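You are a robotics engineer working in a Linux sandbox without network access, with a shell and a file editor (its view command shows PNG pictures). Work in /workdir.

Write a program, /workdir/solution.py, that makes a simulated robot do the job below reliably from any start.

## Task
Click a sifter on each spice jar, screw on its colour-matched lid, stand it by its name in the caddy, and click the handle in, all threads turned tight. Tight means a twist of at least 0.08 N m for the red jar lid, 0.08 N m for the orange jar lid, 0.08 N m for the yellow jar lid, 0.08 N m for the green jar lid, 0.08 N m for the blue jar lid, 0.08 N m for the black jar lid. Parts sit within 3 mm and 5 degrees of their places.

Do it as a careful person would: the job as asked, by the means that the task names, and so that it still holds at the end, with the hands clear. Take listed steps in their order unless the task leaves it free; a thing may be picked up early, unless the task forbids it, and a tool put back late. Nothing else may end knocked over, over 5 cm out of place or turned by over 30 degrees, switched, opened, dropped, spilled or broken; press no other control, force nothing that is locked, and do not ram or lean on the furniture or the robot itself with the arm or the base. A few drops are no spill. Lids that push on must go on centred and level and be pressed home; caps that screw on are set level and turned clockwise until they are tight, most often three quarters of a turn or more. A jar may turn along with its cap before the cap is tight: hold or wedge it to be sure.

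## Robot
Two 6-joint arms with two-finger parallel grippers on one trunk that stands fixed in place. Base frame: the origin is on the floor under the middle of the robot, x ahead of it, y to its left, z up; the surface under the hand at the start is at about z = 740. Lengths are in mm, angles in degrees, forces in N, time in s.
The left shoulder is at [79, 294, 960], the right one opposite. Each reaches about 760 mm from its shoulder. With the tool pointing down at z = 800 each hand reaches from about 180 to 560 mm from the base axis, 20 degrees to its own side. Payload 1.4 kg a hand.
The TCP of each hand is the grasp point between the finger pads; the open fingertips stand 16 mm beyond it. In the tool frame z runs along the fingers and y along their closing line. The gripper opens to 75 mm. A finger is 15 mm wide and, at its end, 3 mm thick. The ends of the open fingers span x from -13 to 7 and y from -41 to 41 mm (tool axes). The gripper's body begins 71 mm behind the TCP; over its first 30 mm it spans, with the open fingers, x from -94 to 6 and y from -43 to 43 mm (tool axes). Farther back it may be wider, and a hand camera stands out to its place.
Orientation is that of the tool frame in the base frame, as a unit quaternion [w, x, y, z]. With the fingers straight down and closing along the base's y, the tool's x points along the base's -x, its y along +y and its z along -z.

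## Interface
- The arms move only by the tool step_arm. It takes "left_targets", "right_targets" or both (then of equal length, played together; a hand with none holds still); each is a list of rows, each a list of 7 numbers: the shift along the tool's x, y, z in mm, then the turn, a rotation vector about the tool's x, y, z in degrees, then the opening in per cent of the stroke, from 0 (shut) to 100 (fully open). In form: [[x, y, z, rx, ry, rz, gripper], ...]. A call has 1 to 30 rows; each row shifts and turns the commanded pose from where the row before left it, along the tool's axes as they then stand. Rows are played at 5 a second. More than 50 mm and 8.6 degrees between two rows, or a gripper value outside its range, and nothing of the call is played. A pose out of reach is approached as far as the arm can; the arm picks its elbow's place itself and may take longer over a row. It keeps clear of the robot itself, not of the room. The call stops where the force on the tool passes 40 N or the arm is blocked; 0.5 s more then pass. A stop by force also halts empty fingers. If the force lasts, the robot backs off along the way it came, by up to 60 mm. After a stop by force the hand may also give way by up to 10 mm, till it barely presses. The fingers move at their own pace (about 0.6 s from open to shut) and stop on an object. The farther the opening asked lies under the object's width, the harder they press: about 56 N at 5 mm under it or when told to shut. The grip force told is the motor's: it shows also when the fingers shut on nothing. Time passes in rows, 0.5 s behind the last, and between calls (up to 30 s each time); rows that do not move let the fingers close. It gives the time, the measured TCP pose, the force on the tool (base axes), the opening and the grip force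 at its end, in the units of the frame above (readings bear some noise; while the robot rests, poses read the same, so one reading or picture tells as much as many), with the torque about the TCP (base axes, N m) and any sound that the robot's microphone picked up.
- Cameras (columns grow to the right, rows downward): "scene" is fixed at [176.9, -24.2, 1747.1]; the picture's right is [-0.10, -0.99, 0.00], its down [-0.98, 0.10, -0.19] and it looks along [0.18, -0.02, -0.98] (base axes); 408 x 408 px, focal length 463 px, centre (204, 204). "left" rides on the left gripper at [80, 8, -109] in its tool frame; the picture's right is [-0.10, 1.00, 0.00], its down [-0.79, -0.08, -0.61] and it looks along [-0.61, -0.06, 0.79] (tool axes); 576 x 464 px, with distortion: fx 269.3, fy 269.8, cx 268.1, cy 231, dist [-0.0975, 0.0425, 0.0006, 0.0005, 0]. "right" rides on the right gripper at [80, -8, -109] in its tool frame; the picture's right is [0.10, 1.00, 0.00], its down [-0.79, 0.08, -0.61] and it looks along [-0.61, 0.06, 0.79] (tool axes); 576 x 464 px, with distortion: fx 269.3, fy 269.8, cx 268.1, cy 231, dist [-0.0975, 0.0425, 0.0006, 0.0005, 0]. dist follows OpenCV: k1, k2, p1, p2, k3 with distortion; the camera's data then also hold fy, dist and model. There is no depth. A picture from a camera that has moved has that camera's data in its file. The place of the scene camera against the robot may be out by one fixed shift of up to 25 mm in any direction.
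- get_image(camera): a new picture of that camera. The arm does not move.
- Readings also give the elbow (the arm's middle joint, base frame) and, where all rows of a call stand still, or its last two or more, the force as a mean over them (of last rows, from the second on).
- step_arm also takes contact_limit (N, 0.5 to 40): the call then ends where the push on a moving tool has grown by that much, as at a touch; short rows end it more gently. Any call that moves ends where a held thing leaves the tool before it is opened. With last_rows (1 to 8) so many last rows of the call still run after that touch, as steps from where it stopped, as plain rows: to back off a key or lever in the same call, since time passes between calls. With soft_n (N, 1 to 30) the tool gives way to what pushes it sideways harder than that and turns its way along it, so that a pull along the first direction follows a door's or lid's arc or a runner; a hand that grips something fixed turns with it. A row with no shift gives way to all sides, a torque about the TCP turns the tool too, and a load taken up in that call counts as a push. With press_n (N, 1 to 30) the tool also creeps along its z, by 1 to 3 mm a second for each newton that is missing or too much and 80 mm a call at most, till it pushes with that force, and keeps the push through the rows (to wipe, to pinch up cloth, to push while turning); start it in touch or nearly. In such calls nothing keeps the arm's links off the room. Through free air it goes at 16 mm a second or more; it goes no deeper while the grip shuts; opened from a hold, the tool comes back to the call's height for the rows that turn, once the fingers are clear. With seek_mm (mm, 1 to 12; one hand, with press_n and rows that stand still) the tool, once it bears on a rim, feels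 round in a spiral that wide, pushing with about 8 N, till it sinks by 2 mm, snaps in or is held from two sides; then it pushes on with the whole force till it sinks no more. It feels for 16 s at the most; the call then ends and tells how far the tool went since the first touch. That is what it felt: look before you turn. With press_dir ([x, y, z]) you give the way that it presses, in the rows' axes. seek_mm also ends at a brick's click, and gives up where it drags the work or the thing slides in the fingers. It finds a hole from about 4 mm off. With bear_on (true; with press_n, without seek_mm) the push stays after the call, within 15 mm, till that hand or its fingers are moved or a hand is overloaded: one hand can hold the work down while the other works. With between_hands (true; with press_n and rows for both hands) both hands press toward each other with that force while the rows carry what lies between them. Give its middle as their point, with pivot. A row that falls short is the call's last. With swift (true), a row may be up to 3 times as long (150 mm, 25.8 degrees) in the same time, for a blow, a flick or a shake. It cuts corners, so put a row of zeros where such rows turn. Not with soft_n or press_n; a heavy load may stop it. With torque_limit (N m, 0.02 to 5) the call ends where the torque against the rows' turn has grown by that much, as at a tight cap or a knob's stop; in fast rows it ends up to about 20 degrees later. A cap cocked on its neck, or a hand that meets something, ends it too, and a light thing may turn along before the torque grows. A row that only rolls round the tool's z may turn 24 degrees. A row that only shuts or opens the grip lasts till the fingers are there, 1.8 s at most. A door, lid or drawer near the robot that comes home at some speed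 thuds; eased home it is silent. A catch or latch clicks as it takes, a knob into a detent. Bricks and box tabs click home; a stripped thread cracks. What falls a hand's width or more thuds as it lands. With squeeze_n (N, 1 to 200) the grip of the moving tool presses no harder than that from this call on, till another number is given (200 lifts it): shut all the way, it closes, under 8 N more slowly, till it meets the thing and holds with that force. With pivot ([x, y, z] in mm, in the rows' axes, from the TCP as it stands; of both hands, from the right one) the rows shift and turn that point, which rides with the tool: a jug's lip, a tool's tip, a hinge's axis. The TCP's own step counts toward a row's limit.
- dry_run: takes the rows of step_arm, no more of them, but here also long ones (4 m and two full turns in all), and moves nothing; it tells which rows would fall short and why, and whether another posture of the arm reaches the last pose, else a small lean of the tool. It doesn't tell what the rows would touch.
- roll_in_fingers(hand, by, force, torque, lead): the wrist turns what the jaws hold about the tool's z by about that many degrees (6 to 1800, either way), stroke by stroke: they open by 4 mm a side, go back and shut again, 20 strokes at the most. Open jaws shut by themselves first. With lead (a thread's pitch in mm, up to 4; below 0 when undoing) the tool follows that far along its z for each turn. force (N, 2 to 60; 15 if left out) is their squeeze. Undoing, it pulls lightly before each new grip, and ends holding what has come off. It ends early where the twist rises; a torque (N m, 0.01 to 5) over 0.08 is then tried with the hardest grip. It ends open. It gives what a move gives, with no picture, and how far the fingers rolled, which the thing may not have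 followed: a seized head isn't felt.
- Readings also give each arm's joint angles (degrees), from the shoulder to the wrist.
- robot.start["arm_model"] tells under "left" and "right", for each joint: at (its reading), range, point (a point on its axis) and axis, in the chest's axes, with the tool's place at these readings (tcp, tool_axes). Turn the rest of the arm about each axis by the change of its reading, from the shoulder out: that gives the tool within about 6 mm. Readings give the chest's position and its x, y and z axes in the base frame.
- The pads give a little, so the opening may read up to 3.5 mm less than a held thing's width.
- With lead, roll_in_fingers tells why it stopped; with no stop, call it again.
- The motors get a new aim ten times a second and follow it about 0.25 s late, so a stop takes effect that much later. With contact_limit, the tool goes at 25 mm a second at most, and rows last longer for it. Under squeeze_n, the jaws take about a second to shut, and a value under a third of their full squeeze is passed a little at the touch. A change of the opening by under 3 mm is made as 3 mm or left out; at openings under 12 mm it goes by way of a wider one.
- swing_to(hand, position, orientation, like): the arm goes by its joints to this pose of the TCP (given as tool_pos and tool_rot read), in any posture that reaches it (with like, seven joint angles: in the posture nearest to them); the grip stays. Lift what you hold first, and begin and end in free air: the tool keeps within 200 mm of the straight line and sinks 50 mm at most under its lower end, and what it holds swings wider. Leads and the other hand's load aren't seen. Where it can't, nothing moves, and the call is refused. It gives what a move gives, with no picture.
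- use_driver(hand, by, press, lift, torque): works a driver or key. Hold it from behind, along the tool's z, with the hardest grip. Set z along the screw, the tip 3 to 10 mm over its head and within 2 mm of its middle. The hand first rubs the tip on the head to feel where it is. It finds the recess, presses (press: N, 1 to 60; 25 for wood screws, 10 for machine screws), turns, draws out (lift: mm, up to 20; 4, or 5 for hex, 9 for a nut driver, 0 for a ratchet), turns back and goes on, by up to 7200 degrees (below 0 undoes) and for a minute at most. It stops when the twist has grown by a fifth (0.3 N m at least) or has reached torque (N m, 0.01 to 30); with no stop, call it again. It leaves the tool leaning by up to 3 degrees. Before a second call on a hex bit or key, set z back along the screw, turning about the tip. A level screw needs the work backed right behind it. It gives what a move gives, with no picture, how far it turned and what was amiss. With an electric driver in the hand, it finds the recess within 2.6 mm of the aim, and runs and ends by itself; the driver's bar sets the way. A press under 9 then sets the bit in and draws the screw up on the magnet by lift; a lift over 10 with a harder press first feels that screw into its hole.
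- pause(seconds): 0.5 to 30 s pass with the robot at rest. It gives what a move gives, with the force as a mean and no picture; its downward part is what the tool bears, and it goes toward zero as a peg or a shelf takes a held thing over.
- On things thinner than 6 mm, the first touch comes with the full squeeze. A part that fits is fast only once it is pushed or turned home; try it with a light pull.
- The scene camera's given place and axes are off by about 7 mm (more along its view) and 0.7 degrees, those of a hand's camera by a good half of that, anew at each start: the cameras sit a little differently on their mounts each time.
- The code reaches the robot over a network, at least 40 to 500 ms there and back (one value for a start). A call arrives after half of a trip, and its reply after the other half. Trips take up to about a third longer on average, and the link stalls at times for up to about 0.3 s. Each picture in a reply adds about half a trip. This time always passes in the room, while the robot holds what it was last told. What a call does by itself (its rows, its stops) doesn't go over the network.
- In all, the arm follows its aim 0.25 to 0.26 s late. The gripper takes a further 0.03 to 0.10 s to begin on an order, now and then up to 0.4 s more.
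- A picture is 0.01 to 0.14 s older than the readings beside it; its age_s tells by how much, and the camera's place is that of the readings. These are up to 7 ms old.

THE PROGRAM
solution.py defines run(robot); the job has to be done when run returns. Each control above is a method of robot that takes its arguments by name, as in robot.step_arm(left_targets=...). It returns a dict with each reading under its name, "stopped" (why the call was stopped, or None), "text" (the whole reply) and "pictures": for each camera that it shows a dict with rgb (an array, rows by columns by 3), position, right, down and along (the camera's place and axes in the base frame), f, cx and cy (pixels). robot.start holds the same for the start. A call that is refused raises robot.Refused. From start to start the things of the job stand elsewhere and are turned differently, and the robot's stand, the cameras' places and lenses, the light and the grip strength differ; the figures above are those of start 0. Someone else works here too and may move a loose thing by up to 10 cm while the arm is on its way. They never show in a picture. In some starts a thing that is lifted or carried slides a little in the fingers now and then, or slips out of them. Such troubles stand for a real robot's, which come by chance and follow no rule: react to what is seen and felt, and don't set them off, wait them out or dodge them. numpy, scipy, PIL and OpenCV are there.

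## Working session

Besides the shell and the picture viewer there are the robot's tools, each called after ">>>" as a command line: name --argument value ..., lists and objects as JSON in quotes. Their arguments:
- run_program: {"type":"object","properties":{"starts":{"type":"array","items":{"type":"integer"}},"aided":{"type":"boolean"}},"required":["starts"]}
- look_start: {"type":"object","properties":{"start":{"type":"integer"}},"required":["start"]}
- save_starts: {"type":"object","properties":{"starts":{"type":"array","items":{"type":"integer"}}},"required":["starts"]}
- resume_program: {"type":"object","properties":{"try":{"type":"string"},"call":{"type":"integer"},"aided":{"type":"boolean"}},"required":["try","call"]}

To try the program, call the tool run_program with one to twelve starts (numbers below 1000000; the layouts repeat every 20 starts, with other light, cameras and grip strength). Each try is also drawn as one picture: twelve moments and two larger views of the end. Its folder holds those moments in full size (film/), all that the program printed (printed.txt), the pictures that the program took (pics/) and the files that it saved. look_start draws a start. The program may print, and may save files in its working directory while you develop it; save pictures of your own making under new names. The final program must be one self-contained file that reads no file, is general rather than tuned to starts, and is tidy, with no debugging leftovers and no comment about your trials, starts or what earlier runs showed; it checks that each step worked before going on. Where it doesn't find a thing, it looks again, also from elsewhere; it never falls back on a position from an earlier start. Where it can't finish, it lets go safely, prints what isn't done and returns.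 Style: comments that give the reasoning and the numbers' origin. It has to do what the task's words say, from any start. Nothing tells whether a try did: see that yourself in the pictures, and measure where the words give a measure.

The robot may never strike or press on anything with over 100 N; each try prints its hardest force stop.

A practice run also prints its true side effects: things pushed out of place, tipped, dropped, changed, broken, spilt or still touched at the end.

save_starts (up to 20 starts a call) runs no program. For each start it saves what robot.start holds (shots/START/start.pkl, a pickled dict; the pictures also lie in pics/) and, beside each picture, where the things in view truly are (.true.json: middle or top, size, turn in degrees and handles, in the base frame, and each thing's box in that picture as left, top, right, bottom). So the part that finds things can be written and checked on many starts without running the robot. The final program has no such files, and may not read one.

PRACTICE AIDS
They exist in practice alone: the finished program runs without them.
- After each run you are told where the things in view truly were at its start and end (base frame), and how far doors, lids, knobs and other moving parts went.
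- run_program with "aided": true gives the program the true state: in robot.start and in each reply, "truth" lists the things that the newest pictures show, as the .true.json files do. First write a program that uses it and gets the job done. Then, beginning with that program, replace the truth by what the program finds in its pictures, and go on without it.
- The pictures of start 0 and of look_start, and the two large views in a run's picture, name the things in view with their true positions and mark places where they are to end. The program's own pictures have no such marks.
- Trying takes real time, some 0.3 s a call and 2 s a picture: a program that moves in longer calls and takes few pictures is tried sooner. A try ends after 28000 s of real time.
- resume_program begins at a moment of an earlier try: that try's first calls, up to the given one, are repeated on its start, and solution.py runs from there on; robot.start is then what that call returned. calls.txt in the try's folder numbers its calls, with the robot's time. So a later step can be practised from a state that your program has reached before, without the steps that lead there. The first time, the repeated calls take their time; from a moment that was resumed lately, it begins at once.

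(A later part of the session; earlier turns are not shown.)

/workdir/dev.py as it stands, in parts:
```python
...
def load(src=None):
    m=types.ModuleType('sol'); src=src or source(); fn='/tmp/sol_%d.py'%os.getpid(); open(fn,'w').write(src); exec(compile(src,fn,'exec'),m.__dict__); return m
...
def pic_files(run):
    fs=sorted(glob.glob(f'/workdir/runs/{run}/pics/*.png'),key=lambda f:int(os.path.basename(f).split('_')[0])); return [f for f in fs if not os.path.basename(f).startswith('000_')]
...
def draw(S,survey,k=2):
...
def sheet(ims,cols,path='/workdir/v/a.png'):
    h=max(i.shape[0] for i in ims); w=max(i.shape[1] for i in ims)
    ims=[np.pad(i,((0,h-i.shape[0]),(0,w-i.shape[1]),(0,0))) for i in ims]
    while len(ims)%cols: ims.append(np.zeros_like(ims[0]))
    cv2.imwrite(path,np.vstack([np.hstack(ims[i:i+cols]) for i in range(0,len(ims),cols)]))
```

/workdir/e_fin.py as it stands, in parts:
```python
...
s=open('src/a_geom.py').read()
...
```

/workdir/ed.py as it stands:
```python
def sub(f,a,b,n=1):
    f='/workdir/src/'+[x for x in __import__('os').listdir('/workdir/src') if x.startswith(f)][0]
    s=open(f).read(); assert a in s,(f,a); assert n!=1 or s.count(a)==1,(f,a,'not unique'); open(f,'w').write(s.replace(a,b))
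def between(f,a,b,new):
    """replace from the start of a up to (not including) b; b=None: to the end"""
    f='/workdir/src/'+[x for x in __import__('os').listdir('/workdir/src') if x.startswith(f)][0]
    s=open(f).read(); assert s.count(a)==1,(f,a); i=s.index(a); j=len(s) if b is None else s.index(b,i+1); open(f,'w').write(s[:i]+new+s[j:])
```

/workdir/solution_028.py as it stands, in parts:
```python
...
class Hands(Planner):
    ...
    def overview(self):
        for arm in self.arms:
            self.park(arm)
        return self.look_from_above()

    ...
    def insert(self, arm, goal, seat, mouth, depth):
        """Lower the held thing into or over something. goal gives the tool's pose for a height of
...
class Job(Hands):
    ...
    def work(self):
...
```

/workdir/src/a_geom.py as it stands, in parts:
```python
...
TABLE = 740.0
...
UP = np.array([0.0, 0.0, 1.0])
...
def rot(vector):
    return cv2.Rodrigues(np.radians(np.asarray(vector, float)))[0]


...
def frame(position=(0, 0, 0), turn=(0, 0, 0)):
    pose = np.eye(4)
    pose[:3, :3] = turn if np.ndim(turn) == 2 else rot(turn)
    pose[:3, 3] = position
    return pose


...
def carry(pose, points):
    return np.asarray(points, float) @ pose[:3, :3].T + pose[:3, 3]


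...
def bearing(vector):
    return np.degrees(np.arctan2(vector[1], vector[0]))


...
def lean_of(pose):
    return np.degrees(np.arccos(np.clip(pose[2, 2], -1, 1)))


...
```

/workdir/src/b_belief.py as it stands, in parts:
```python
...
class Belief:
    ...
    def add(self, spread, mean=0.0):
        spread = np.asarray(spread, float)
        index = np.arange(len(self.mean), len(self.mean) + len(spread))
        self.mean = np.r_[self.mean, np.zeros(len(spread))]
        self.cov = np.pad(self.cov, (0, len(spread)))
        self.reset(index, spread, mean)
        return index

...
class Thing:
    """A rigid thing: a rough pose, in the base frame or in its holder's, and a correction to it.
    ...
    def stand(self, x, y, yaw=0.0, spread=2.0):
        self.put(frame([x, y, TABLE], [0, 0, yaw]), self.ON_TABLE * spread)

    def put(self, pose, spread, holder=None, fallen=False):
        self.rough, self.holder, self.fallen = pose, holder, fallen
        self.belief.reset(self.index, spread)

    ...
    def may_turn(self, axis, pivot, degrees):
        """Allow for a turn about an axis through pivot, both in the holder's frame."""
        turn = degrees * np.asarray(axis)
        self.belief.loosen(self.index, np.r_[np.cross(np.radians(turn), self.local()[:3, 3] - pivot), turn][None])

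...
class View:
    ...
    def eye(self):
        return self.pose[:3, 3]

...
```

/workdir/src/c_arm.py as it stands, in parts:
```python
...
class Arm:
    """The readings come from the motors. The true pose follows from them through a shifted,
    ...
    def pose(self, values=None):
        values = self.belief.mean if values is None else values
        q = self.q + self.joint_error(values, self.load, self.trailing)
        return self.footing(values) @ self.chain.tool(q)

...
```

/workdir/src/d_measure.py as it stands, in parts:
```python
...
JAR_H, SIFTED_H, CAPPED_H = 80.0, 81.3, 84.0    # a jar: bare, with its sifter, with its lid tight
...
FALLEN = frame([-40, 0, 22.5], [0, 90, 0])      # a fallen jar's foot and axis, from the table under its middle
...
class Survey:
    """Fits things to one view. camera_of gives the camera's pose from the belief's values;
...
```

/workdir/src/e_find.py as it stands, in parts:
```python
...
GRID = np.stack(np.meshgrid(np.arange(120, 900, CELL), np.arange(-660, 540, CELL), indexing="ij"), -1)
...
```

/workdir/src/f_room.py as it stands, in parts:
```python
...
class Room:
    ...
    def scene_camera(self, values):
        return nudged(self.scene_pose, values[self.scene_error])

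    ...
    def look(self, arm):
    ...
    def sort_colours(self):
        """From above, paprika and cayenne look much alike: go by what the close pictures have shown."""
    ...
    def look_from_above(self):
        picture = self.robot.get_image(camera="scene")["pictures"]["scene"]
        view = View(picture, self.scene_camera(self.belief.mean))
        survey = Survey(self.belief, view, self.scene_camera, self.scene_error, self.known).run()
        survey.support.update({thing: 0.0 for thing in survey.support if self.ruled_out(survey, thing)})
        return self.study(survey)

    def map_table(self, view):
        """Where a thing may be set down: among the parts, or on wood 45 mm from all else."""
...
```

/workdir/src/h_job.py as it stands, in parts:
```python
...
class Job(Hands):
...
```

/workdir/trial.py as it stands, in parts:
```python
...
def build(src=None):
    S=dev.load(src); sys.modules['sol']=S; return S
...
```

```bash
cd /workdir; ls runs/028_start96/pics | grep png | sed -n 1,75p | tr '\n' ' '; sed -n 60,175p runs/028_start96/calls.txt | awk '{printf "%s:%s:%s ", $1,$2,substr($4,1,2)}'; echo; ls runs/028_start105/pics | grep png | tail -4; cat sh.py
```

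```text
000_left.png 000_right.png 000_scene.png 004_scene.png 007_left.png 009_left.png 012_left.png 014_left.png 017_left.png 021_right.png 024_right.png 026_right.png 029_right.png 032_right.png 035_right.png 044_right.png 046_right.png 051_right.png 054_right.png 066_scene.png 069_right.png 076_right.png 079_right.png 083_right.png 086_right.png 094_right.png 096_right.png 101_right.png 104_right.png 115_scene.png 117_right.png 120_scene.png 123_left.png 127_right.png 129_right.png 132_right.png 134_right.png 138_left.png 140_left.png 142_scene.png 145_left.png 150_right.png 152_right.png 154_right.png 157_right.png 160_left.png 163_left.png 165_scene.png 167_left.png 170_right.png 173_right.png 175_right.png 177_right.png 180_left.png 183_left.png 185_left.png 187_left.png 194_left.png 196_left.png 206_left.png 210_right.png 212_right.png 217_right.png 220_right.png 227_right.png 229_right.png 231_right.png 237_right.png 239_right.png 247_right.png 254_right.png 256_right.png 258_right.png 266_right.png 268_right.png 60:137.3:st 61:137.5:ge 62:140.3:st 63:141.2:st 64:143.5:st 65:143.7:ge 66:148.0:st 67:148.2:ge 68:151.3:st 69:152.6:st 70:153.9:st 71:155.5:st 72:156.6:st 73:161.5:st 74:161.7:ge 75:164.7:st 76:164.8:ge 77:168.0:st 78:169.0:st 79:171.3:st 80:171.5:ge 81:177.6:st 82:177.8:ge 83:180.9:st 84:182.2:st 85:183.8:st 86:184.8:st 87:186.7:st 88:187.6:sw 89:188.7:st 90:190.6:st 91:195.9:st 92:196.0:ge 93:202.0:st 94:202.2:ge 95:208.2:st 96:208.3:ge 97:210.2:sw 98:215.3:st 99:215.5:ge 100:221.5:st 101:227.4:st 102:227.6:ge 103:231.1:st 104:231.4:ge 105:234.4:st 106:234.6:ge 107:238.0:st 108:238.2:ge 109:245.2:st 110:249.7:st 111:249.9:ge 112:253.5:st 113:253.7:ge 114:257.6:st 115:257.7:ge 116:265.4:st 117:266.9:st 118:267.1:ge 119:274.4:st 120:275.8:st 121:279.3:st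 122:279.5:ge 123:283.2:st 124:283.4:ge 125:286.6:st 126:286.8:ge 127:290.1:st 128:290.3:ge 129:295.9:st 130:301.8:st 131:301.9:ge 132:305.9:st 133:306.0:ge 134:312.1:st 135:312.3:ge 136:318.4:st 137:318.6:ge 138:324.6:st 139:328.1:st 140:328.2:ge 141:331.8:st 142:332.0:ge 143:334.9:st 144:335.1:ge 145:338.1:st 146:338.3:ge 147:343.7:st 148:348.0:st 149:348.2:ge 150:351.6:st 151:351.8:ge 152:356.0:st 153:356.2:ge 154:358.7:st 155:358.9:ge 156:361.3:st 157:362.6:st 158:364.1:st 159:365.1:st 160:371.2:st 161:371.4:ge 162:373.9:st 163:374.1:ge 164:376.2:st 165:377.5:st 166:378.8:st 167:380.2:st 168:382.7:st 169:384.0:st 170:386.7:st 171:387.6:st 172:389.3:st 173:389.5:ge 174:397.9:st 175:403.6:st 
788_right.png
790_right.png
800_right.png
802_scene.png
"""sh.py run:pic[:x0,y0,x1,y1] ... -> v/a.png (annotated pictures; coordinates in the 2x image)"""
from dev import *
ims=[]; cols=2; sc=1
for a in sys.argv[1:]:
    if a[0]=='c': cols=int(a[1:]); continue
    if a[0]=='s': sc=float(a[1:]); continue
    p=a.split(':'); run=p[0] if '_' in p[0] else glob.glob(f'runs/{p[0]}_*')[0][5:]
    for k in p[1].split(','):
        raw=k[0]=='r'; k=int(k.lstrip('r'))
        im=cv2.resize(cv2.imread(pic_files(run)[k-1]),None,fx=2,fy=2,interpolation=cv2.INTER_CUBIC) if raw else cv2.imread(f'runs/{run}/ann/{k:03d}.jpg')
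        if len(p)>2: x0,y0,x1,y1=map(int,p[2].split(',')); im=im[y0:y1,x0:x1]
        im=cv2.resize(im,None,fx=sc,fy=sc,interpolation=cv2.INTER_AREA if sc<1 else cv2.INTER_CUBIC)
        ims.append(cv2.putText(im.copy(),f'{run} {k}',(5,16),0,.5,(0,0,255),1))
sheet(ims,cols)
```

```bash
cd /workdir; cat > raw.py <<'EOF'
"""raw.py cols scale run:name,name[:crop] -> v/a.png"""
from dev import *
ims=[]; cols=int(sys.argv[1]); sc=float(sys.argv[2])
for a in sys.argv[3:]:
    p=a.split(':')
    for k in p[1].split(','):
        f=glob.glob(f'runs/{p[0]}/pics/{int(k):03d}_*.png')[0]; im=cv2.imread(f)
        if len(p)>2: x0,y0,x1,y1=map(int,p[2].split(',')); im=im[y0:y1,x0:x1]
        im=cv2.resize(im,None,fx=sc,fy=sc,interpolation=cv2.INTER_AREA if sc<1 else cv2.INTER_CUBIC)
        ims.append(cv2.putText(im.copy(),f'{p[0]} {k}',(5,16),0,.5,(0,0,255),1))
sheet(ims,cols)
EOF
python raw.py 3 0.8 028_start96:101,104,115,117,123,127,129,132 028_start105:800
```

```text
(no output)
```

View /workdir/v/a.png

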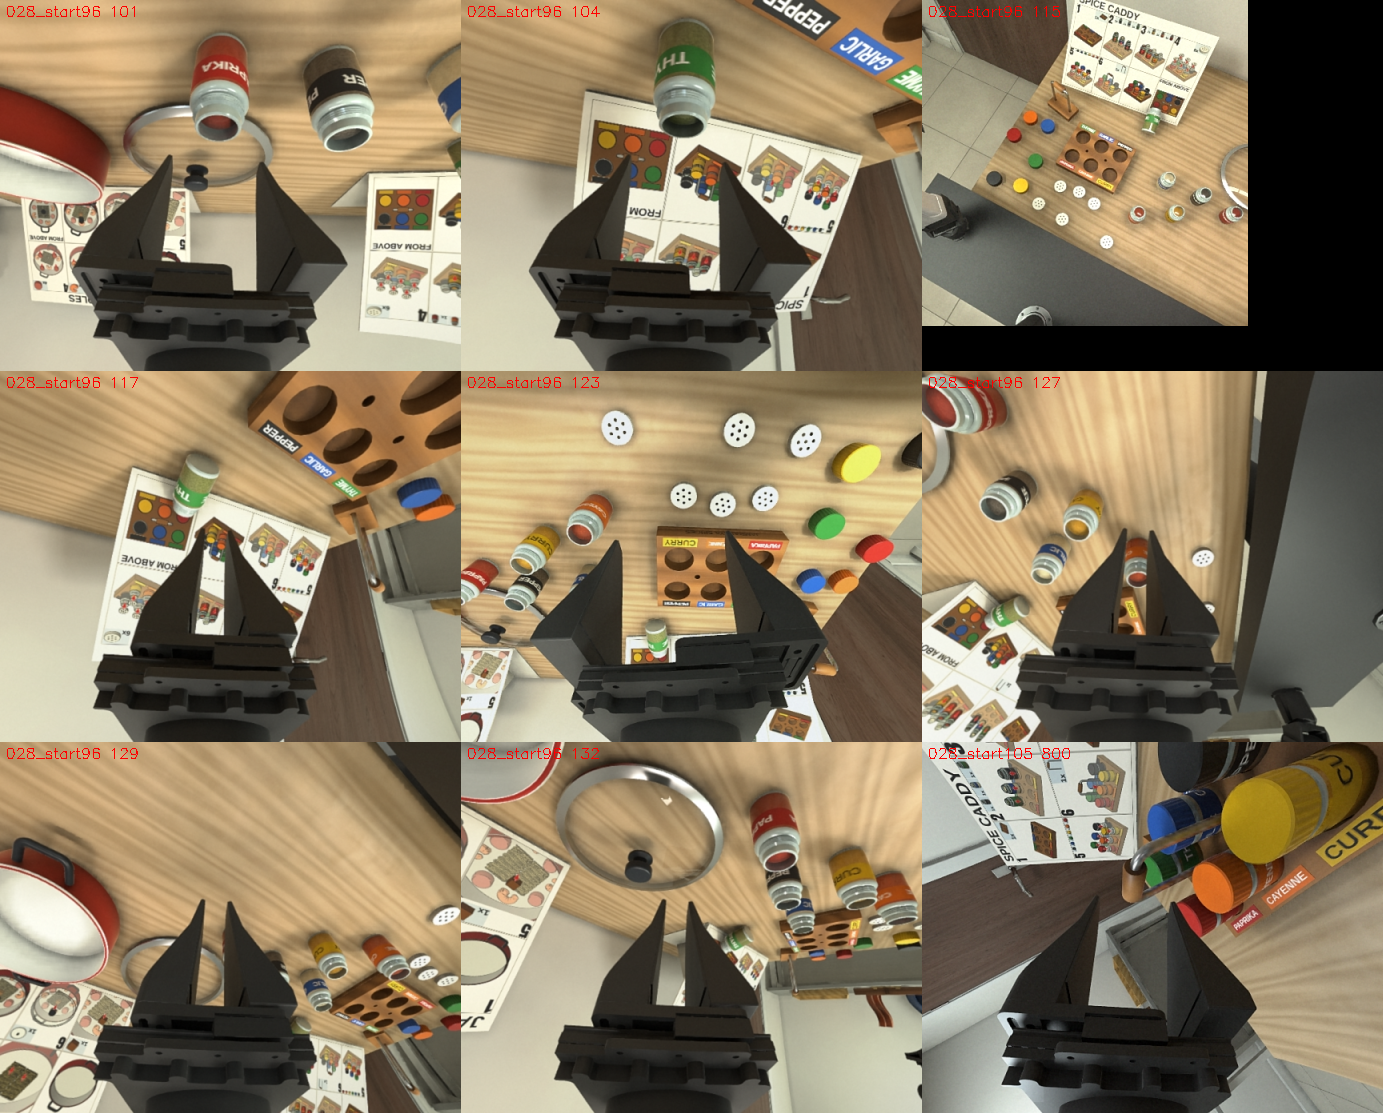

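```bash
cd /workdir; for d in runs/020_* runs/021_* runs/027_*; do awk -v d=$d '/ (pick|fit_handle) /{last=$0} /left the tool|slipped out/{print d, substr(last,1,60), "|", substr($0,1,16)}' $d/log.txt; done | cut -c6-; for d in runs/020_* runs/021_* runs/027_*; do grep -h "PRINT" $d/log.txt | sed 's/^\[[0-9|]*\] //; s/row [0-9]*/row N/; s/\(red\|green\|blue\|orange\|yellow\|black\) //; s/left\|right/X/g'| sort -u | sed "s/^/$(echo $d | cut -c6-8) /"; done | sort | uniq -c | grep " 027" | cut -c1-150
```

```text
020_start63 [48|110] pick R green jar 28 6.1 | [55|130] PRINT S
020_start65 [609|1157] pick R red jar 20 -5.3 | [617|1170] PRINT
020_start68 [24|64] pick R red jar 20 -5.3 | [32|83] PRINT Se
020_start68 [626|1316] pick L blue jar 35 -43.7 | [634|1336] PRINT
020_start70 [983|2167] pick L orange jar 40 -50.5 | [992|2191] PRINT
021_start73 [51|112] pick R red jar 50 45.8 | [59|128] PRINT S
021_start73 [590|1166] pick R blue jar 45 1.3 | [599|1180] PRINT
021_start74 [54|117] pick R red jar 45 42.0 | [61|133] PRINT S
021_start75 [24|56] pick R red jar 10 8.6 | [31|70] PRINT Se
021_start75 [356|698] pick L orange lid 0 36.6 | [369|724] PRINT 
021_start75 [504|1021] pick L yellow jar 45 -64.5 | [515|1047] PRINT
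021_start75 [575|1184] pick R yellow jar 45 64.8 | [586|1211] PRINT
027_start87 [50|114] pick R black jar 28 -8.3 | [57|130] PRINT S
027_start90 [623|1265] pick R orange jar 28 -29.0 | [630|1280] PRINT
027_start90 [634|1286] pick R orange jar 20 -28.2 | [642|1300] PRINT
      2 027 PRINT Setback: the X arm stopped in row N (X hand): the held thing X the tool.
      1 027 PRINT Setback: the jar has been moved.
      1 027 PRINT Setback: the lid has been moved.
      1 027 PRINT Setback: the lid isn't to be seen in its place.
     12 027 PRINT The job is done.
```

```bash
cd /workdir; cat x1.py | head -70; cat rv.py; ls runs | tail -32 | tr '\n' ' '
```

```text
"""practice: lay jars down, stand them up; cycle the handle"""
import numpy as np, itertools, trial
def guarded(S,j,f):
    for _ in range(3):
        try:
            j.unclasp(); j.find_missed()
            for a in j.arms:
                if a.held: j.put_back(a)
            return f()
        except S.Setback as e: S.print('Setback:',e); j.failed+=[j.attempt] if j.attempt else []
def lay(S,j,jar,rng,pitches):
    here=j.holds(jar,jar.at,list(itertools.product(j.arms,pitches)))
    places=j.spots(jar,38)[0]; places=places[(places[:,0]>270)&(places[:,0]<590)]
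    for _ in range(300):
        place,yaw=places[rng.integers(len(places))],rng.uniform(0,360)
        with j.supposing(jar,place,yaw):
            leg=S.shared(here,j.holds(jar,place,list(here)))
            if leg: pose=S.grasp(jar,place,leg[4],leg[2]); break
    else: S.log('no way to lay',jar); return
    S.log('PRACTICE lay',jar,place,round(yaw)); j.lay_anew(jar,leg[1],leg[2],leg[3],pose)
def mode(S,R,start):
    rng=np.random.default_rng(start); j=S.Job(R); j.get_bearings(); j.sort_colours()
    cols=list(S.WELLS); mine=[next(t for t in j.jars if t.colour==cols[(start+k)%6]) for k in (0,3)]
    if start%2:   # cap one
        jar=mine[0]; jah=j.jars_at_hand; j.jars_at_hand=lambda:[t for t in jah() if t is jar]
        for _ in range(8):
            if jar.fast: break
            guarded(S,j,lambda:next(itertools.chain(j.bench_steps(),j.sifter_steps(),j.lid_steps()),lambda:0)())
        del j.jars_at_hand
    for jar in mine:
        guarded(S,j,lambda:jar.fallen or lay(S,j,jar,rng,(50,55,-45)))
        guarded(S,j,lambda:jar.fallen and lay(S,j,jar,rng,(90,-90,110)))
    S.log('PRACTICE recover')
    for _ in range(8):
        if guarded(S,j,lambda:(j.next_step(),next(j.righting_steps(),lambda:'end')())[1])=='end': break
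    S.log('PRACTICE standing',[(str(t),t.fallen,t.rough is not None) for t in mine])
    def cycle():
        _,arm,grip,seat=max([(m,a,g,s) for a in j.arms for m,g,s in j.handle_grasps(a)],key=lambda o:o[0])
        h=j.handle; S.log('fit_handle',arm.hand[0].upper())
        j.close_in(arm,h,lambda:h.pose()@grip,-45*(h.pose()@grip)[:3,2],S.width_of(h)+2*S.SPARE); j.clasp(arm,h)
        arm.slide(S.raised(arm.pose(),34),mm=5)
        for _ in range(2):
            j.insert(arm,lambda z:j.handle_pose(j.caddy,seat,z),j.caddy,30,9); arm.ease_off(arm.pose()); arm.take(h,.6); arm.slide(S.raised(arm.pose(),34),mm=5)
        j.put_back(arm)
    guarded(S,j,cycle)
    guarded(S,j,lambda:j.fit_handle(*max([(m,a,g,s) for a in j.arms for m,g,s in j.handle_grasps(a)],key=lambda o:o[0])[1:]))
    j.overview(); S.print('handle',j.handle.fast)
"""replay a run with its own source; returns the job and all surveys"""
from dev import *
import trial, copy
def replay(run,mode=None,src=None,stop=10**9,log=os.devnull,on=None):
    S=trial.build(src or open(f'/workdir/runs/{run}/src.py').read()); R=Replay(run,stop); out=[]
    trial.instrument(S,R,open(log,'w'),pics=False,snap=False)
    st=S.Room.study
    def study(s,sv):
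        r=st(s,sv); out.append((sv,{t:t.pose() for t in s.known}))
        if on: on(S,s,sv,R)
        return r
    S.Room.study=study; j=S.Job(R)
    try: (mode or (lambda j:j.work()))(j)
    except End: pass
    return S,j,out
def handle_mode(j):
    S=sys.modules['sol']; j.get_bearings(); t=j.caddy.pose()@S.frame(S.UP*S.HANDLE_FLOOR)
    o=[(mm,a,g,tt) for a in j.arms for mm,g,tt in j.handle_grasps(a,t)]
    try: j.fit_handle(*max(o,key=lambda o:o[0])[1:])
    except Exception: pass
def state_at(run,n,mode=None):
    S,j,out=replay(run,mode,stop=n+1)
    for o in [j,*j.arms]: o.robot=None
    os.makedirs(f'/workdir/runs/{run}/state',exist_ok=True); pickle.dump(j,open(f'/workdir/runs/{run}/state/{n}.pkl','wb'))
024_start16 024_start17 024_start2 024_start3 024_start4 024_start5 025_start0 026_start0 027_start84 027_start85 027_start86 027_start87 027_start88 027_start89 027_start90 027_start91 027_start92 027_start93 027_start94 027_start95 028_start100 028_start101 028_start102 028_start103 028_start104 028_start105 028_start106 028_start107 028_start96 028_start97 028_start98 028_start99 
```

```bash
cd /workdir; for s in 97 101 102 104; do echo "== $s"; awk '/get_image/{k++} /swing_to/{print $1,$2,"after pic#",k}' runs/028_start$s/calls.txt | tr '\n' ';'; echo; done; cat runs/028_start97/pics/035_right.json 2>/dev/null| head -c 600 || ls runs/028_start97/pics | head -40
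```

```text
== 97
553 1110.1 after pic# 112;624 1232.8 after pic# 130;
== 101
594 1258.8 after pic# 125;647 1358.5 after pic# 138;
== 102
566 1240.8 after pic# 112;593 1293.4 after pic# 118;602 1310.4 after pic# 119;671 1443.4 after pic# 136;
== 104
572 1203.5 after pic# 116;577 1212.0 after pic# 117;
{"position": [431.1, -288.2, 962.5], "right": [-0.1525, 0.9879, -0.0277], "down": [0.7315, 0.1317, 0.669], "along": [0.6646, 0.0818, -0.7428], "f": 269.3, "cx": 268.1, "cy": 231.0, "fy": 269.8, "dist": [-0.0975, 0.0425, 0.0006, 0.0005, 0], "model": "radial", "age_s": 0.048}
```

```bash
cd /workdir; sed -n 545,556p runs/028_start97/calls.txt | tr '\n' ';'; echo; sed -n 615,626p runs/028_start97/calls.txt | tr '\n' ';'; echo; sed -n 586,597p runs/028_start101/calls.txt | tr '\n' ';';echo; sed -n 563,590p runs/028_start104/calls.txt | tr '\n' ';'; python sh.py c4 s0.3 028_start97:r111,r112,r113,r114,r129,r130,r131,r132 028_start101:r124,r125,r126,r127 028_start104:r116,r117,r118,r119
```

```text
545 1096.7 s get_image;546 1098.6 s step_arm;547 1098.8 s get_image;548 1100.7 s step_arm;549 1102.2 s step_arm;550 1103.7 s step_arm;551 1108.2 s step_arm;552 1109.2 s step_arm;553 1110.1 s swing_to;554 1114.0 s step_arm;555 1114.1 s get_image;556 1117.0 s step_arm;
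615 1215.8 s step_arm;616 1215.9 s get_image;617 1220.5 s step_arm;618 1221.8 s step_arm;619 1223.2 s step_arm;620 1224.3 s step_arm;621 1226.2 s step_arm;622 1226.4 s get_image;623 1231.9 s step_arm;624 1232.8 s swing_to;625 1238.1 s step_arm;626 1238.3 s get_image;
586 1244.9 s step_arm;587 1246.3 s step_arm;588 1247.8 s step_arm;589 1249.0 s step_arm;590 1249.2 s get_image;591 1251.3 s step_arm;592 1255.8 s step_arm;593 1257.8 s step_arm;594 1258.8 s swing_to;595 1263.7 s step_arm;596 1264.0 s get_image;597 1267.7 s step_arm;
563 1188.0 s step_arm;564 1190.0 s step_arm;565 1190.2 s get_image;566 1194.2 s step_arm;567 1194.5 s get_image;568 1196.9 s step_arm;569 1198.6 s step_arm;570 1199.7 s step_arm;571 1202.5 s step_arm;572 1203.5 s swing_to;573 1204.7 s step_arm;574 1206.6 s step_arm;575 1210.0 s step_arm;576 1210.2 s get_image;577 1212.0 s swing_to;578 1218.8 s step_arm;579 1220.2 s step_arm;580 1220.4 s get_image;581 1222.7 s step_arm;582 1224.9 s step_arm;583 1225.1 s get_image;584 1226.7 s step_arm;585 1227.0 s get_image;586 1229.4 s step_arm;587 1231.6 s step_arm;588 1231.9 s get_image;589 1233.5 s step_arm;590 1233.7 s get_image;
```

View /workdir/v/a.png

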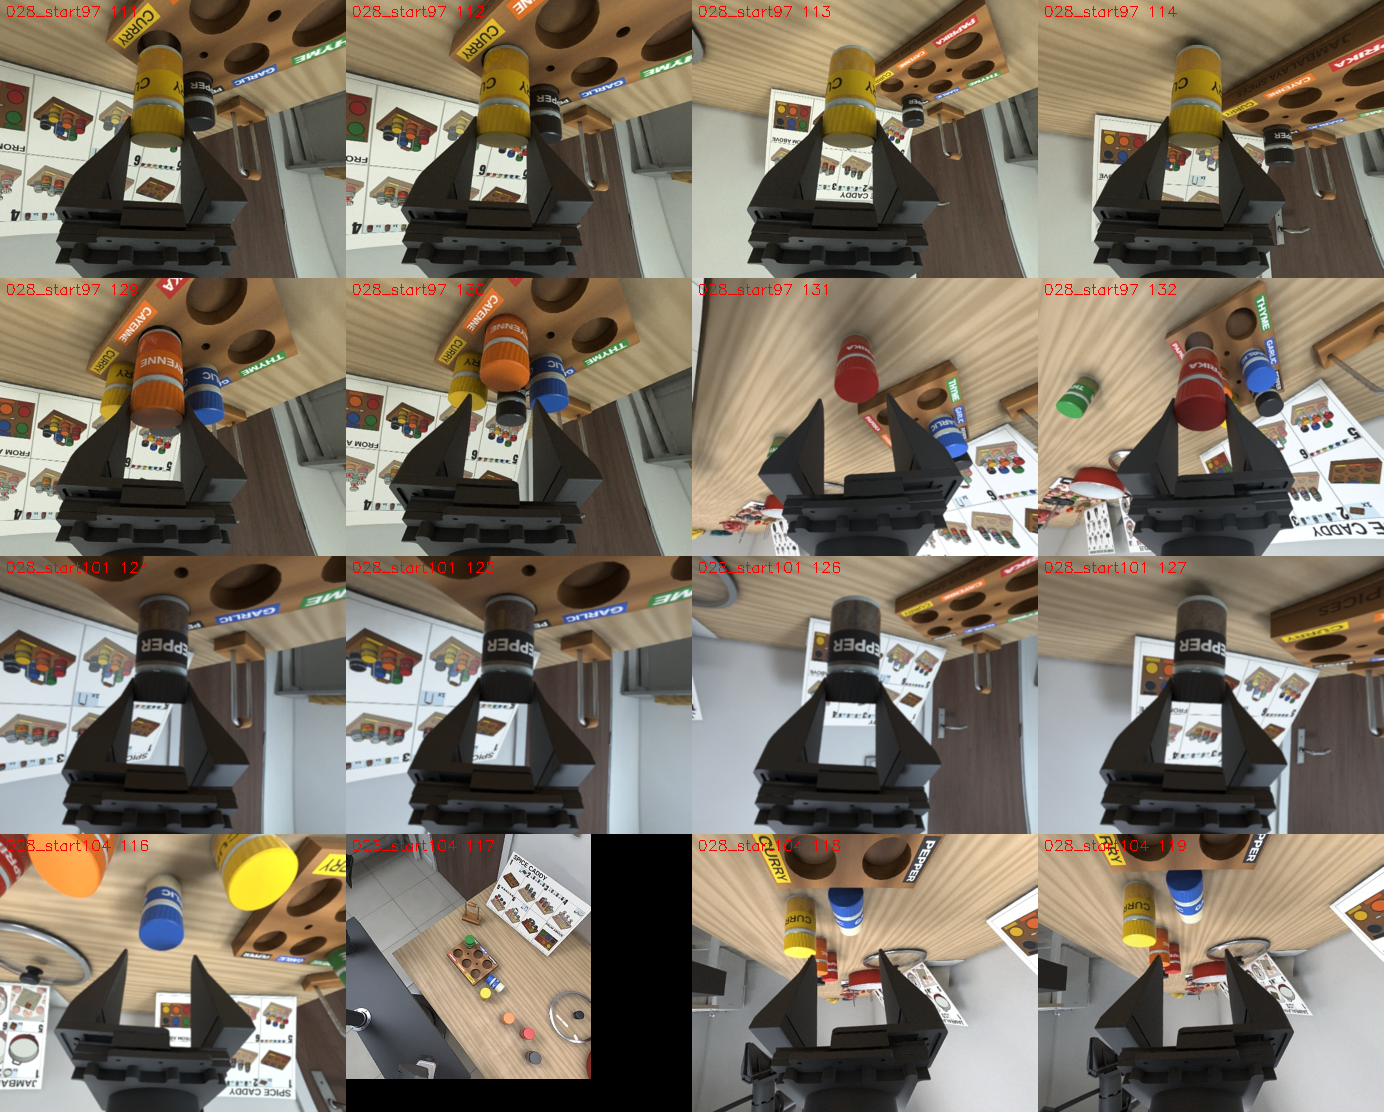

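```bash
cd /workdir; sed -n 590,625p runs/028_start104/calls.txt | awk '{printf "%s:%s:%s ", $1,$2,substr($4,1,2)}'; python - <<'EOF'
from dev import *
for k in range(118,132):
    f=pic_files('028_start104')[k-1]; d=json.load(open(f[:-3]+'json')); print(k,os.path.basename(f),d['position'],d['along'])
EOF
python sh.py c4 s0.3 028_start104:r120,r121,r122,r123,r124,r125,r126,r127,r128,r129,r130,r131
```

```text
590:1233.7:ge 591:1236.3:st 592:1236.5:ge 593:1239.1:st 594:1240.7:st 595:1242.8:st 596:1244.5:st 597:1245.6:st 598:1252.5:st 599:1255.8:st 600:1256.1:ge 601:1259.3:st 602:1260.5:st 603:1262.5:st 604:1262.7:ge 605:1268.0:st 606:1274.8:st 607:1276.0:st 608:1276.2:ge 609:1278.8:st 610:1280.4:st 611:1281.6:st 612:1287.6:st 613:1287.8:ge 614:1290.1:st 615:1290.3:ge 616:1292.2:st 617:1292.5:ge 618:1294.1:st 619:1295.5:st 620:1297.1:st 621:1298.6:st 622:1303.0:st 623:1304.3:st 624:1305.9:st 625:1307.0:st 118 638_left.png [447.7, -27.0, 912.6] [0.1309, -0.9841, -0.1205]
119 641_left.png [449.2, -27.6, 914.6] [0.1378, -0.9835, -0.1173]
120 643_left.png [448.2, -26.3, 912.7] [0.1372, -0.9829, -0.123]
121 646_left.png [450.4, -27.1, 915.7] [0.1367, -0.9842, -0.1119]
122 648_left.png [449.4, -26.3, 913.5] [0.1361, -0.9838, -0.1171]
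123 650_left.png [448.4, -67.1, 851.9] [0.1258, -0.9835, -0.1299]
124 658_left.png [251.3, 174.6, 962.8] [-0.1179, -0.0995, -0.9881]
125 662_left.png [253.5, 176.5, 985.8] [-0.1344, -0.0962, -0.9863]
126 667_right.png [197.4, 205.3, 997.6] [0.3537, -0.2409, -0.9039]
127 672_right.png [511.2, -25.5, 1055.6] [0.1049, -0.4236, -0.8998]
128 674_right.png [506.8, -5.4, 990.4] [0.0825, -0.4297, -0.8991]
129 676_right.png [506.8, -4.2, 981.0] [0.0909, -0.4293, -0.8985]
130 686_right.png [507.5, -5.6, 994.9] [0.0909, -0.4314, -0.8975]
131 688_right.png [330.5, -495.7, 976.8] [0.4979, -0.3724, -0.7832]
```

View /workdir/v/a.png

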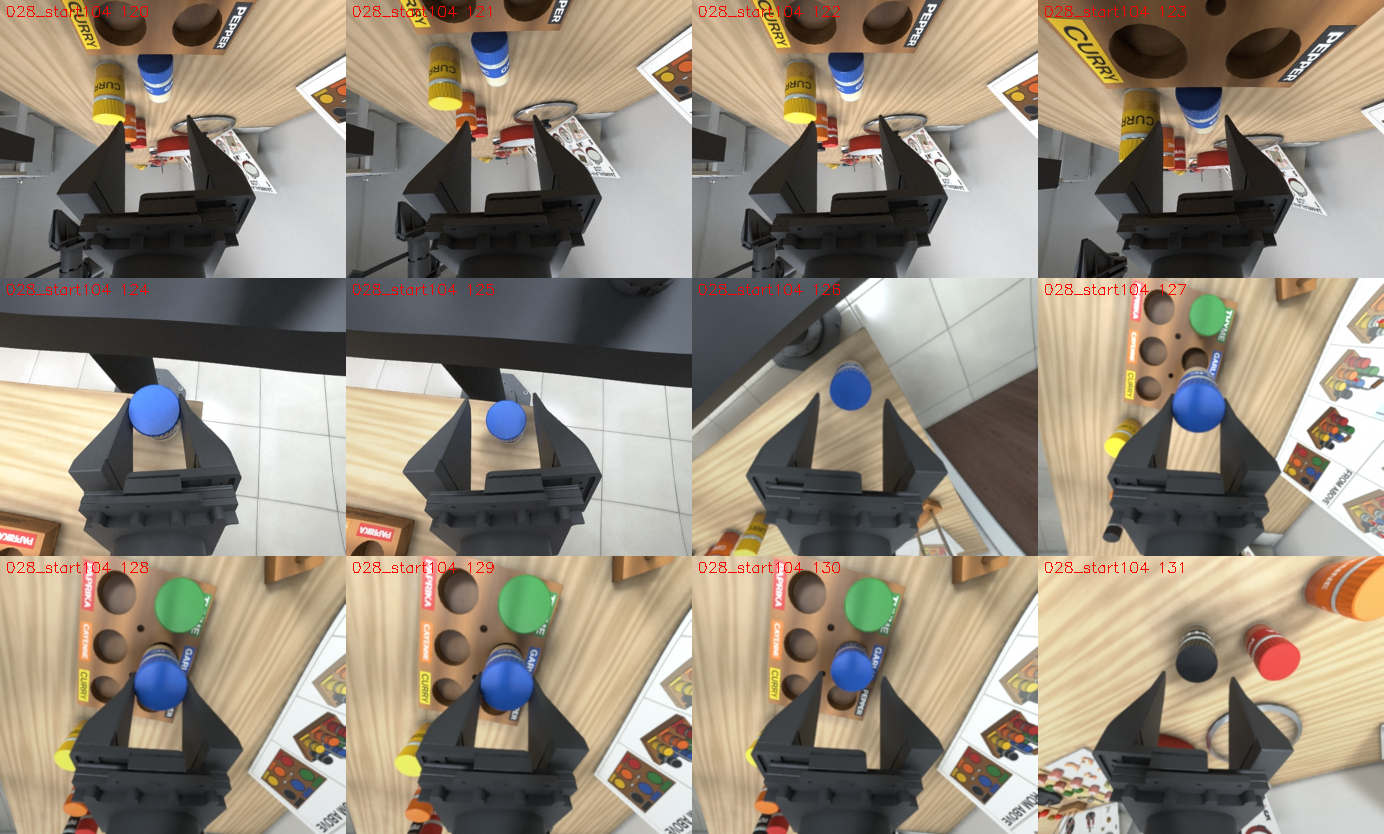

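```bash
cd /workdir; cat > t41.py <<'EOF'
"""feed a self-contained run's raw pictures to the finder"""
from dev import *
import trial
run='028_start96'
S=trial.build()
def picture(f):
    d=json.load(open(f[:-3]+'json')); d['rgb']=cv2.imread(f)[:,:,::-1].copy(); return d
def pic(n): return glob.glob(f'runs/{run}/pics/{n:03d}_*.png')[0]
class Fake:
    Refused=KeyError
    def __init__(s):
        s.start=pickle.load(open('shots/16/start.pkl','rb')); s.start['pictures']={c:picture(f'runs/{run}/pics/000_{c}.png') for c in ('left','right','scene')}
    def get_image(s,camera): return {'pictures':{camera:picture(s.f)}}
R=Fake(); j=S.Job(R)
S.Arm.send=lambda *a,**k:None
def see(n,w=None):
    R.f=pic(n); c=R.f.split('_')[-1][:-4]
    if c=='scene': return j.look_from_above()
    a=next(a for a in j.arms if a.hand==c)
    if w: a.width=w
    return j.look(a)
sv=see(4)
for n in (7,9,12,14,17,21,24,26,29,32): see(n,75)
sv.view.pose=j.scene_camera(j.belief.mean); j.map_table(sv.view); j.sort_colours()
g=j.jars[0]; print(g,g.at,len(j.known))
for n in (66,): see(n)
for t in j.jars:
    if t.colour=='red': t.stand(400,-330)
j.missed.add(g)
cf=S.Room.confirm
def confirm(s,survey,thing,pose,fallen,least,*a,**k):
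    run0=S.Survey.run; got=[]
    def r(x,*a): o=run0(x,*a); got.append((o.support.get(thing,0),thing.pose())); return o
    S.Survey.run=r; ok=cf(s,survey,thing,pose,fallen,least,*a,**k); S.Survey.run=run0
    if thing is g: print('   confirm',pose[:3,3],'fallen',fallen,'yaw %.0f tilt %.0f'%(S.bearing(pose[:3,0]),np.degrees(np.arcsin(pose[2,0]))),'-> %.2f'%got[-1][0],got[-1][1][:3,3],'tilt %.0f'%np.degrees(np.arcsin(got[-1][1][2,0])),ok)
    return ok
S.Room.confirm=confirm; ims=[]
for n in map(int,sys.argv[1:]):
    print(n); sv=see(n,15 if 'right' in pic(n) else 75); print('  missed',[str(t) for t in j.missed],g.fallen,S.carry(g.pose(),[0,0,22.5]),'tilt %.1f'%np.degrees(np.arcsin(g.pose()[2,0])),sv.support.get(g)); ims.append(draw(S,sv,1.5))
sheet(ims,2)
EOF
OMP_NUM_THREADS=1 python t41.py 115 117 120 123 127
```

```text
green jar [578.82 -37.98 740.01] 21
115
   confirm [579.31 -37.52 740.01] fallen False yaw -0 tilt -0 -> 0.22 [579.31 -37.52 740.01] tilt -0 False
   confirm [633. -33. 740.] fallen True yaw 10 tilt 0 -> 0.58 [631.83 -36.77 740.  ] tilt 0 False
   confirm [585. -30. 740.] fallen False yaw 0 tilt 0 -> 0.35 [585. -30. 740.] tilt 0 False
   confirm [624. -15. 740.] fallen True yaw 40 tilt 0 -> 0.40 [623.89 -15.17 740.  ] tilt -0 False
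   confirm [633. -54. 740.] fallen True yaw -30 tilt 0 -> 0.40 [634.08 -59.59 740.  ] tilt -0 False
  missed ['green jar'] False [579.32 -37.52 762.51] tilt -0.0 0.21621621621621623
117
   confirm [579.74 -37.28 740.02] fallen False yaw -0 tilt -0 -> 0.04 [579.74 -37.28 740.02] tilt -0 False
   confirm [642. -36. 740.] fallen True yaw 0 tilt 0 -> 0.25 [642. -36. 740.] tilt 0 False
   confirm [621. -33. 740.] fallen True yaw 50 tilt 0 -> 0.23 [621. -33. 740.] tilt 0 False
   confirm [627. -69. 740.] fallen True yaw -40 tilt 0 -> 0.19 [627. -69. 740.] tilt 0 False
  missed ['green jar'] False [579.75 -37.28 762.52] tilt -0.0 0.05405405405405406
120
   confirm [579.8  -37.29 740.02] fallen False yaw -0 tilt -0 -> 0.23 [579.8  -37.29 740.02] tilt -0 False
   confirm [633. -33. 740.] fallen True yaw 10 tilt 0 -> 0.63 [632.08 -36.54 740.  ] tilt 0 False
   confirm [585. -30. 740.] fallen False yaw 0 tilt 0 -> 0.46 [588.69 -28.99 740.  ] tilt 0 False
   confirm [630. -12. 740.] fallen True yaw 20 tilt 0 -> 0.54 [626.57 -20.04 740.  ] tilt 0 False
   confirm [633. -54. 740.] fallen True yaw -30 tilt 0 -> 0.48 [633.78 -60.28 740.  ] tilt -0 False
  missed ['green jar'] False [579.81 -37.29 762.52] tilt -0.0 0.25675675675675674
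123
  missed ['green jar'] False [579.67 -37.17 762.52] tilt -0.0 0.35714285714285715
127
   confirm [ 555. -108.  740.] fallen False yaw 0 tilt 0 -> 0.11 [ 555. -108.  740.] tilt 0 False
   confirm [618. -84. 740.] fallen True yaw -30 tilt 0 -> 0.23 [618. -84. 740.] tilt 0 False
  missed ['green jar'] False [579.63 -37.13 762.52] tilt -0.0 0.3888888888888889
```

```bash
cd /workdir; python - <<'EOF'
from ed import sub
sub('f','''            if self.confirm(survey, thing, frame([*GRID[cell], TABLE + floor], [0, 0, yaw]), fallen, least):
''','''            pose = frame([*GRID[cell], TABLE + floor], [0, 0, yaw])
            poses = [propped(pose, tilt, survey.view.eye) for tilt in PROPS] if fallen else [pose]
            if any(self.confirm(survey, thing, pose, fallen, least) for pose in poses):
''')
sub('f','''        thing.put(pose, Thing.ON_TABLE * (5 if fallen else 3), fallen=fallen)
''','''        thing.put(pose, Thing.ON_TABLE * (5 if fallen else 3), fallen=fallen)
        if fallen and lean_of(pose) > 3:        # it rests on its lower end, at a tilt that is still to be fitted
            thing.may_turn(pose[:3, 1], carry(pose, [-JAR_H / 2 * np.sign(pose[2, 0]), 0, 0]), 6)
''')
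sub('f','''def hand_points(width):''','''def propped(pose, tilt, eye):
    """The pose of a fallen jar that is seen from eye where a flat one would be at pose, but whose
    mouth (or, below zero, foot) is lifted by something under it."""
    radius, angle = FALLEN[2, 3], np.radians(abs(tilt))
    middle = carry(pose, UP * radius)
    rise = JAR_H / 2 * np.sin(angle) + radius * (np.cos(angle) - 1)
    middle = middle + (eye - middle) * rise / (eye[2] - middle[2])
    return frame(middle, pose[:3, :3] @ rot([0, -tilt, 0])) @ frame(-UP * radius)


def hand_points(width):''')
sub('f','''LOOSE_IN_STAND = np.array([0.5, 0.5, 0.5, 2.0, 0.3, 0.7])       # the handle may lean by some degrees in it
''','''LOOSE_IN_STAND = np.array([0.5, 0.5, 0.5, 2.0, 0.3, 0.7])       # the handle may lean by some degrees in it
PROPS = (0, 15, 30, -15)        # tilts of a fallen jar: flat, or with an end on the card, the caddy or a lid
''')
EOF
OMP_NUM_THREADS=1 python t41.py 115 117 120 123; OMP_NUM_THREADS=1 python t41.py 117 115 123 127
```

```text
green jar [578.82 -37.98 740.01] 21
115
   confirm [579.31 -37.52 740.01] fallen False yaw -0 tilt -0 -> 0.22 [579.31 -37.52 740.01] tilt -0 False
   confirm [633. -33. 740.] fallen True yaw 10 tilt 0 -> 0.58 [631.83 -36.77 740.  ] tilt 0 False
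   confirm [633.51 -32.28 750.35] fallen True yaw 10 tilt 15 -> 0.85 [638.33 -36.24 749.74] tilt 14 True
  missed [] True [632.88 -36.84 771.56] tilt 14.1 0.8461538461538461
117
  missed [] True [633.49 -37.96 772.26] tilt 15.3 0.8076923076923077
120
  missed [] True [633.66 -37.77 772.25] tilt 15.3 0.8269230769230769
123
  missed [] True [633.51 -37.63 772.24] tilt 15.3 None
green jar [578.82 -37.98 740.01] 21
117
   confirm [579.58 -37.29 740.02] fallen False yaw -0 tilt -0 -> 0.04 [579.58 -37.29 740.02] tilt -0 False
   confirm [639. -39. 740.] fallen True yaw 0 tilt 0 -> 0.21 [639. -39. 740.] tilt 0 False
   confirm [634.12 -43.3  750.35] fallen True yaw 0 tilt 15 -> 0.58 [638.76 -39.38 752.18] tilt 18 False
   confirm [631.29 -46.62 760.  ] fallen True yaw 0 tilt 30 -> 0.83 [637.44 -38.88 755.92] tilt 23 True
  missed [] True [628.59 -39.7  776.59] tilt 23.3 0.8269230769230769
115
  missed [] True [630.41 -37.24 776.59] tilt 23.2 0.6346153846153846
123
  missed [] True [630.27 -37.09 776.59] tilt 23.2 None
127
   confirm [639.06 -36.22 755.91] fallen True yaw 5 tilt 23 -> 0.95 [640.49 -38.63 751.94] tilt 17 True
  missed [] True [633.91 -39.21 773.45] tilt 17.1 0.9473684210526315
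```

View /workdir/v/a.png

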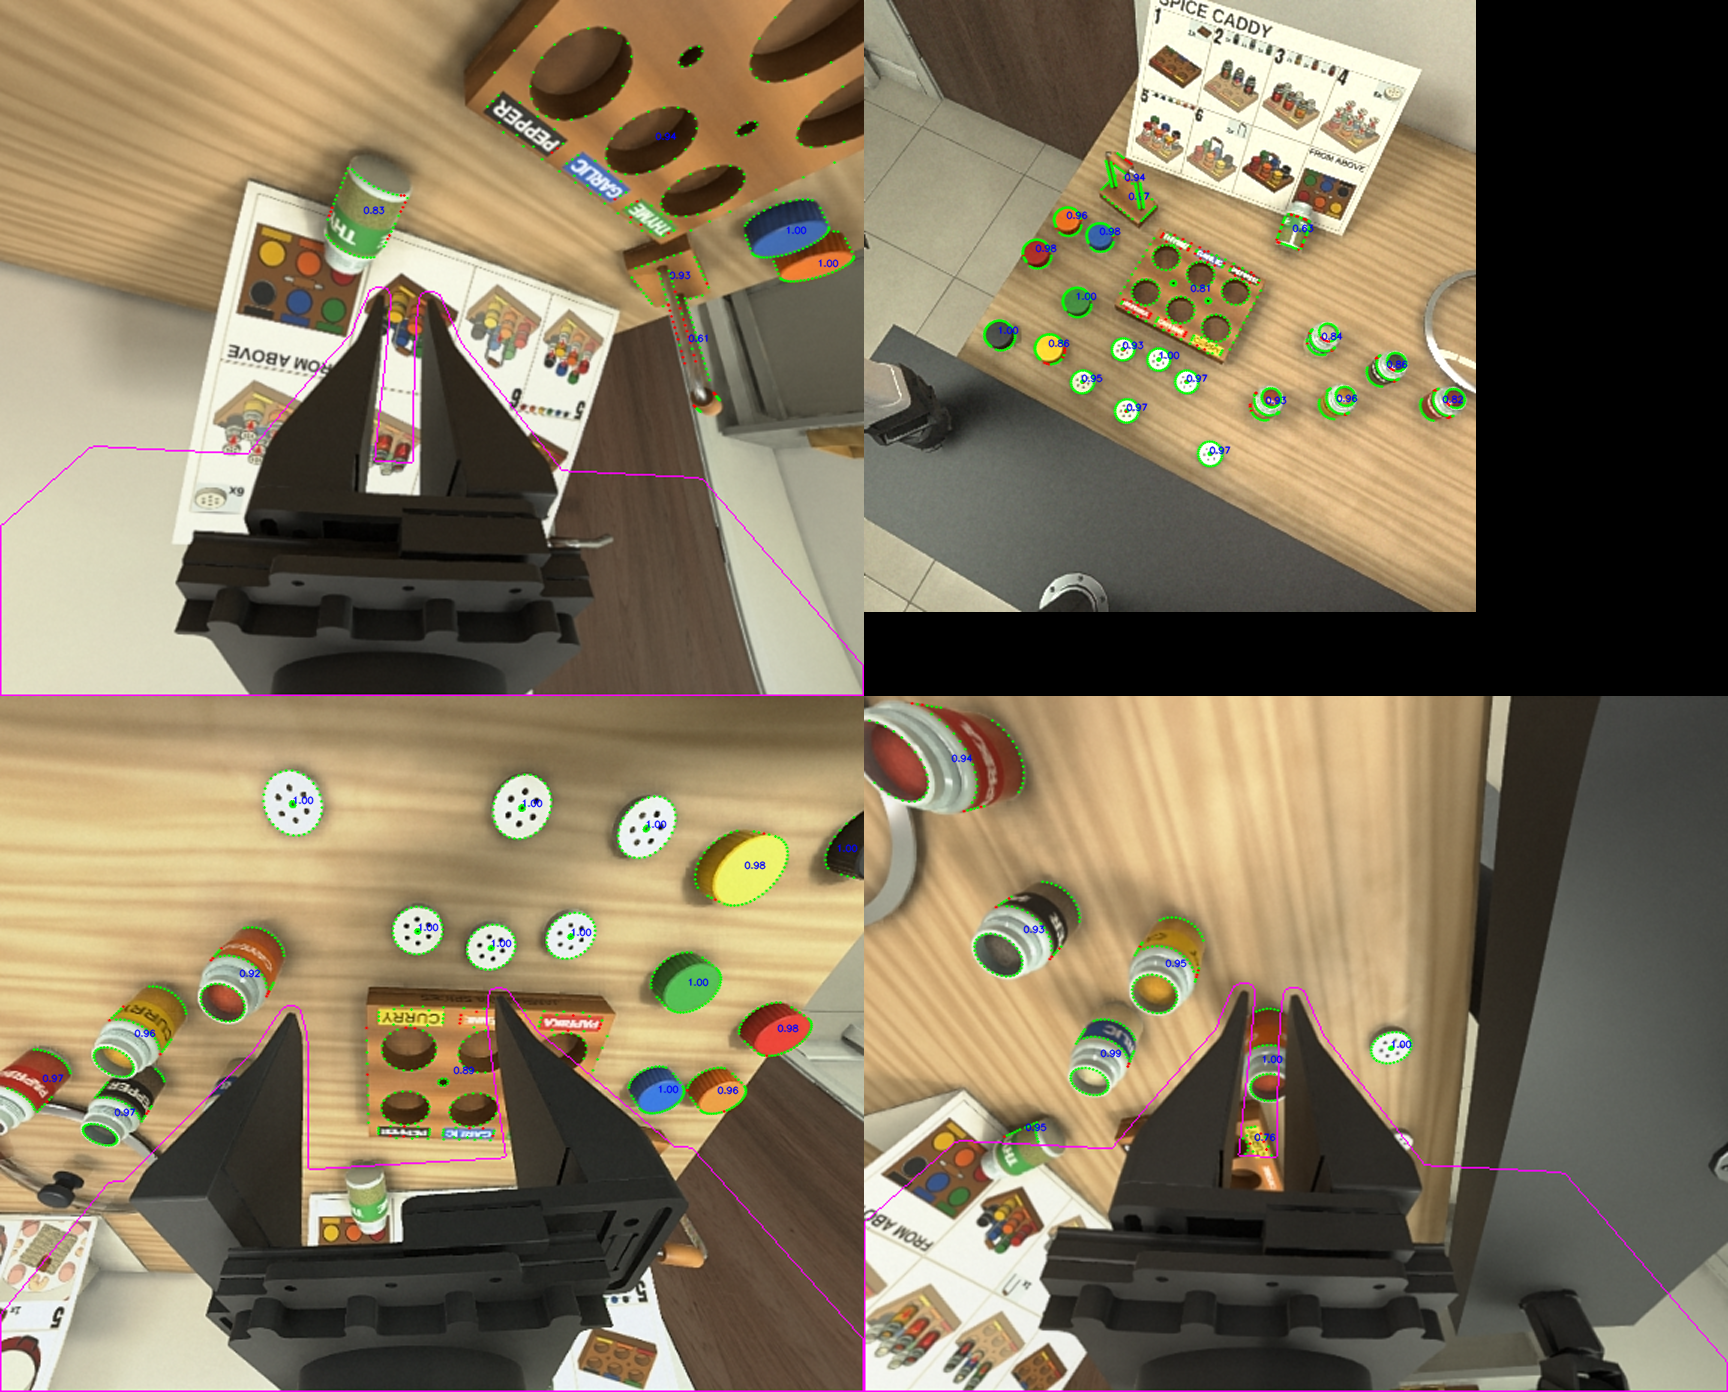

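```bash
cd /workdir; cat > x2.py <<'EOF'
"""practice: recovery of fallen jars"""
import numpy as np, trial
def resumed(S,R,start):
    R.start=dict(R.start,pictures={c:R.get_image(camera=c)['pictures'][c] for c in ('left','right','scene')})
    j=S.Job(R)
    for a in j.arms: a.aim_is_sure=False
    def stop(): 
        j.overview(); raise trial.Stop
        yield
    j.sifter_steps=stop; j.work()
EOF
cat > solution.py <<'EOF'
import sys; sys.path.insert(0,'/workdir'); import trial, x2
def run(robot): trial.run(robot, x2.resumed)
EOF
```

```text
(no output)
```

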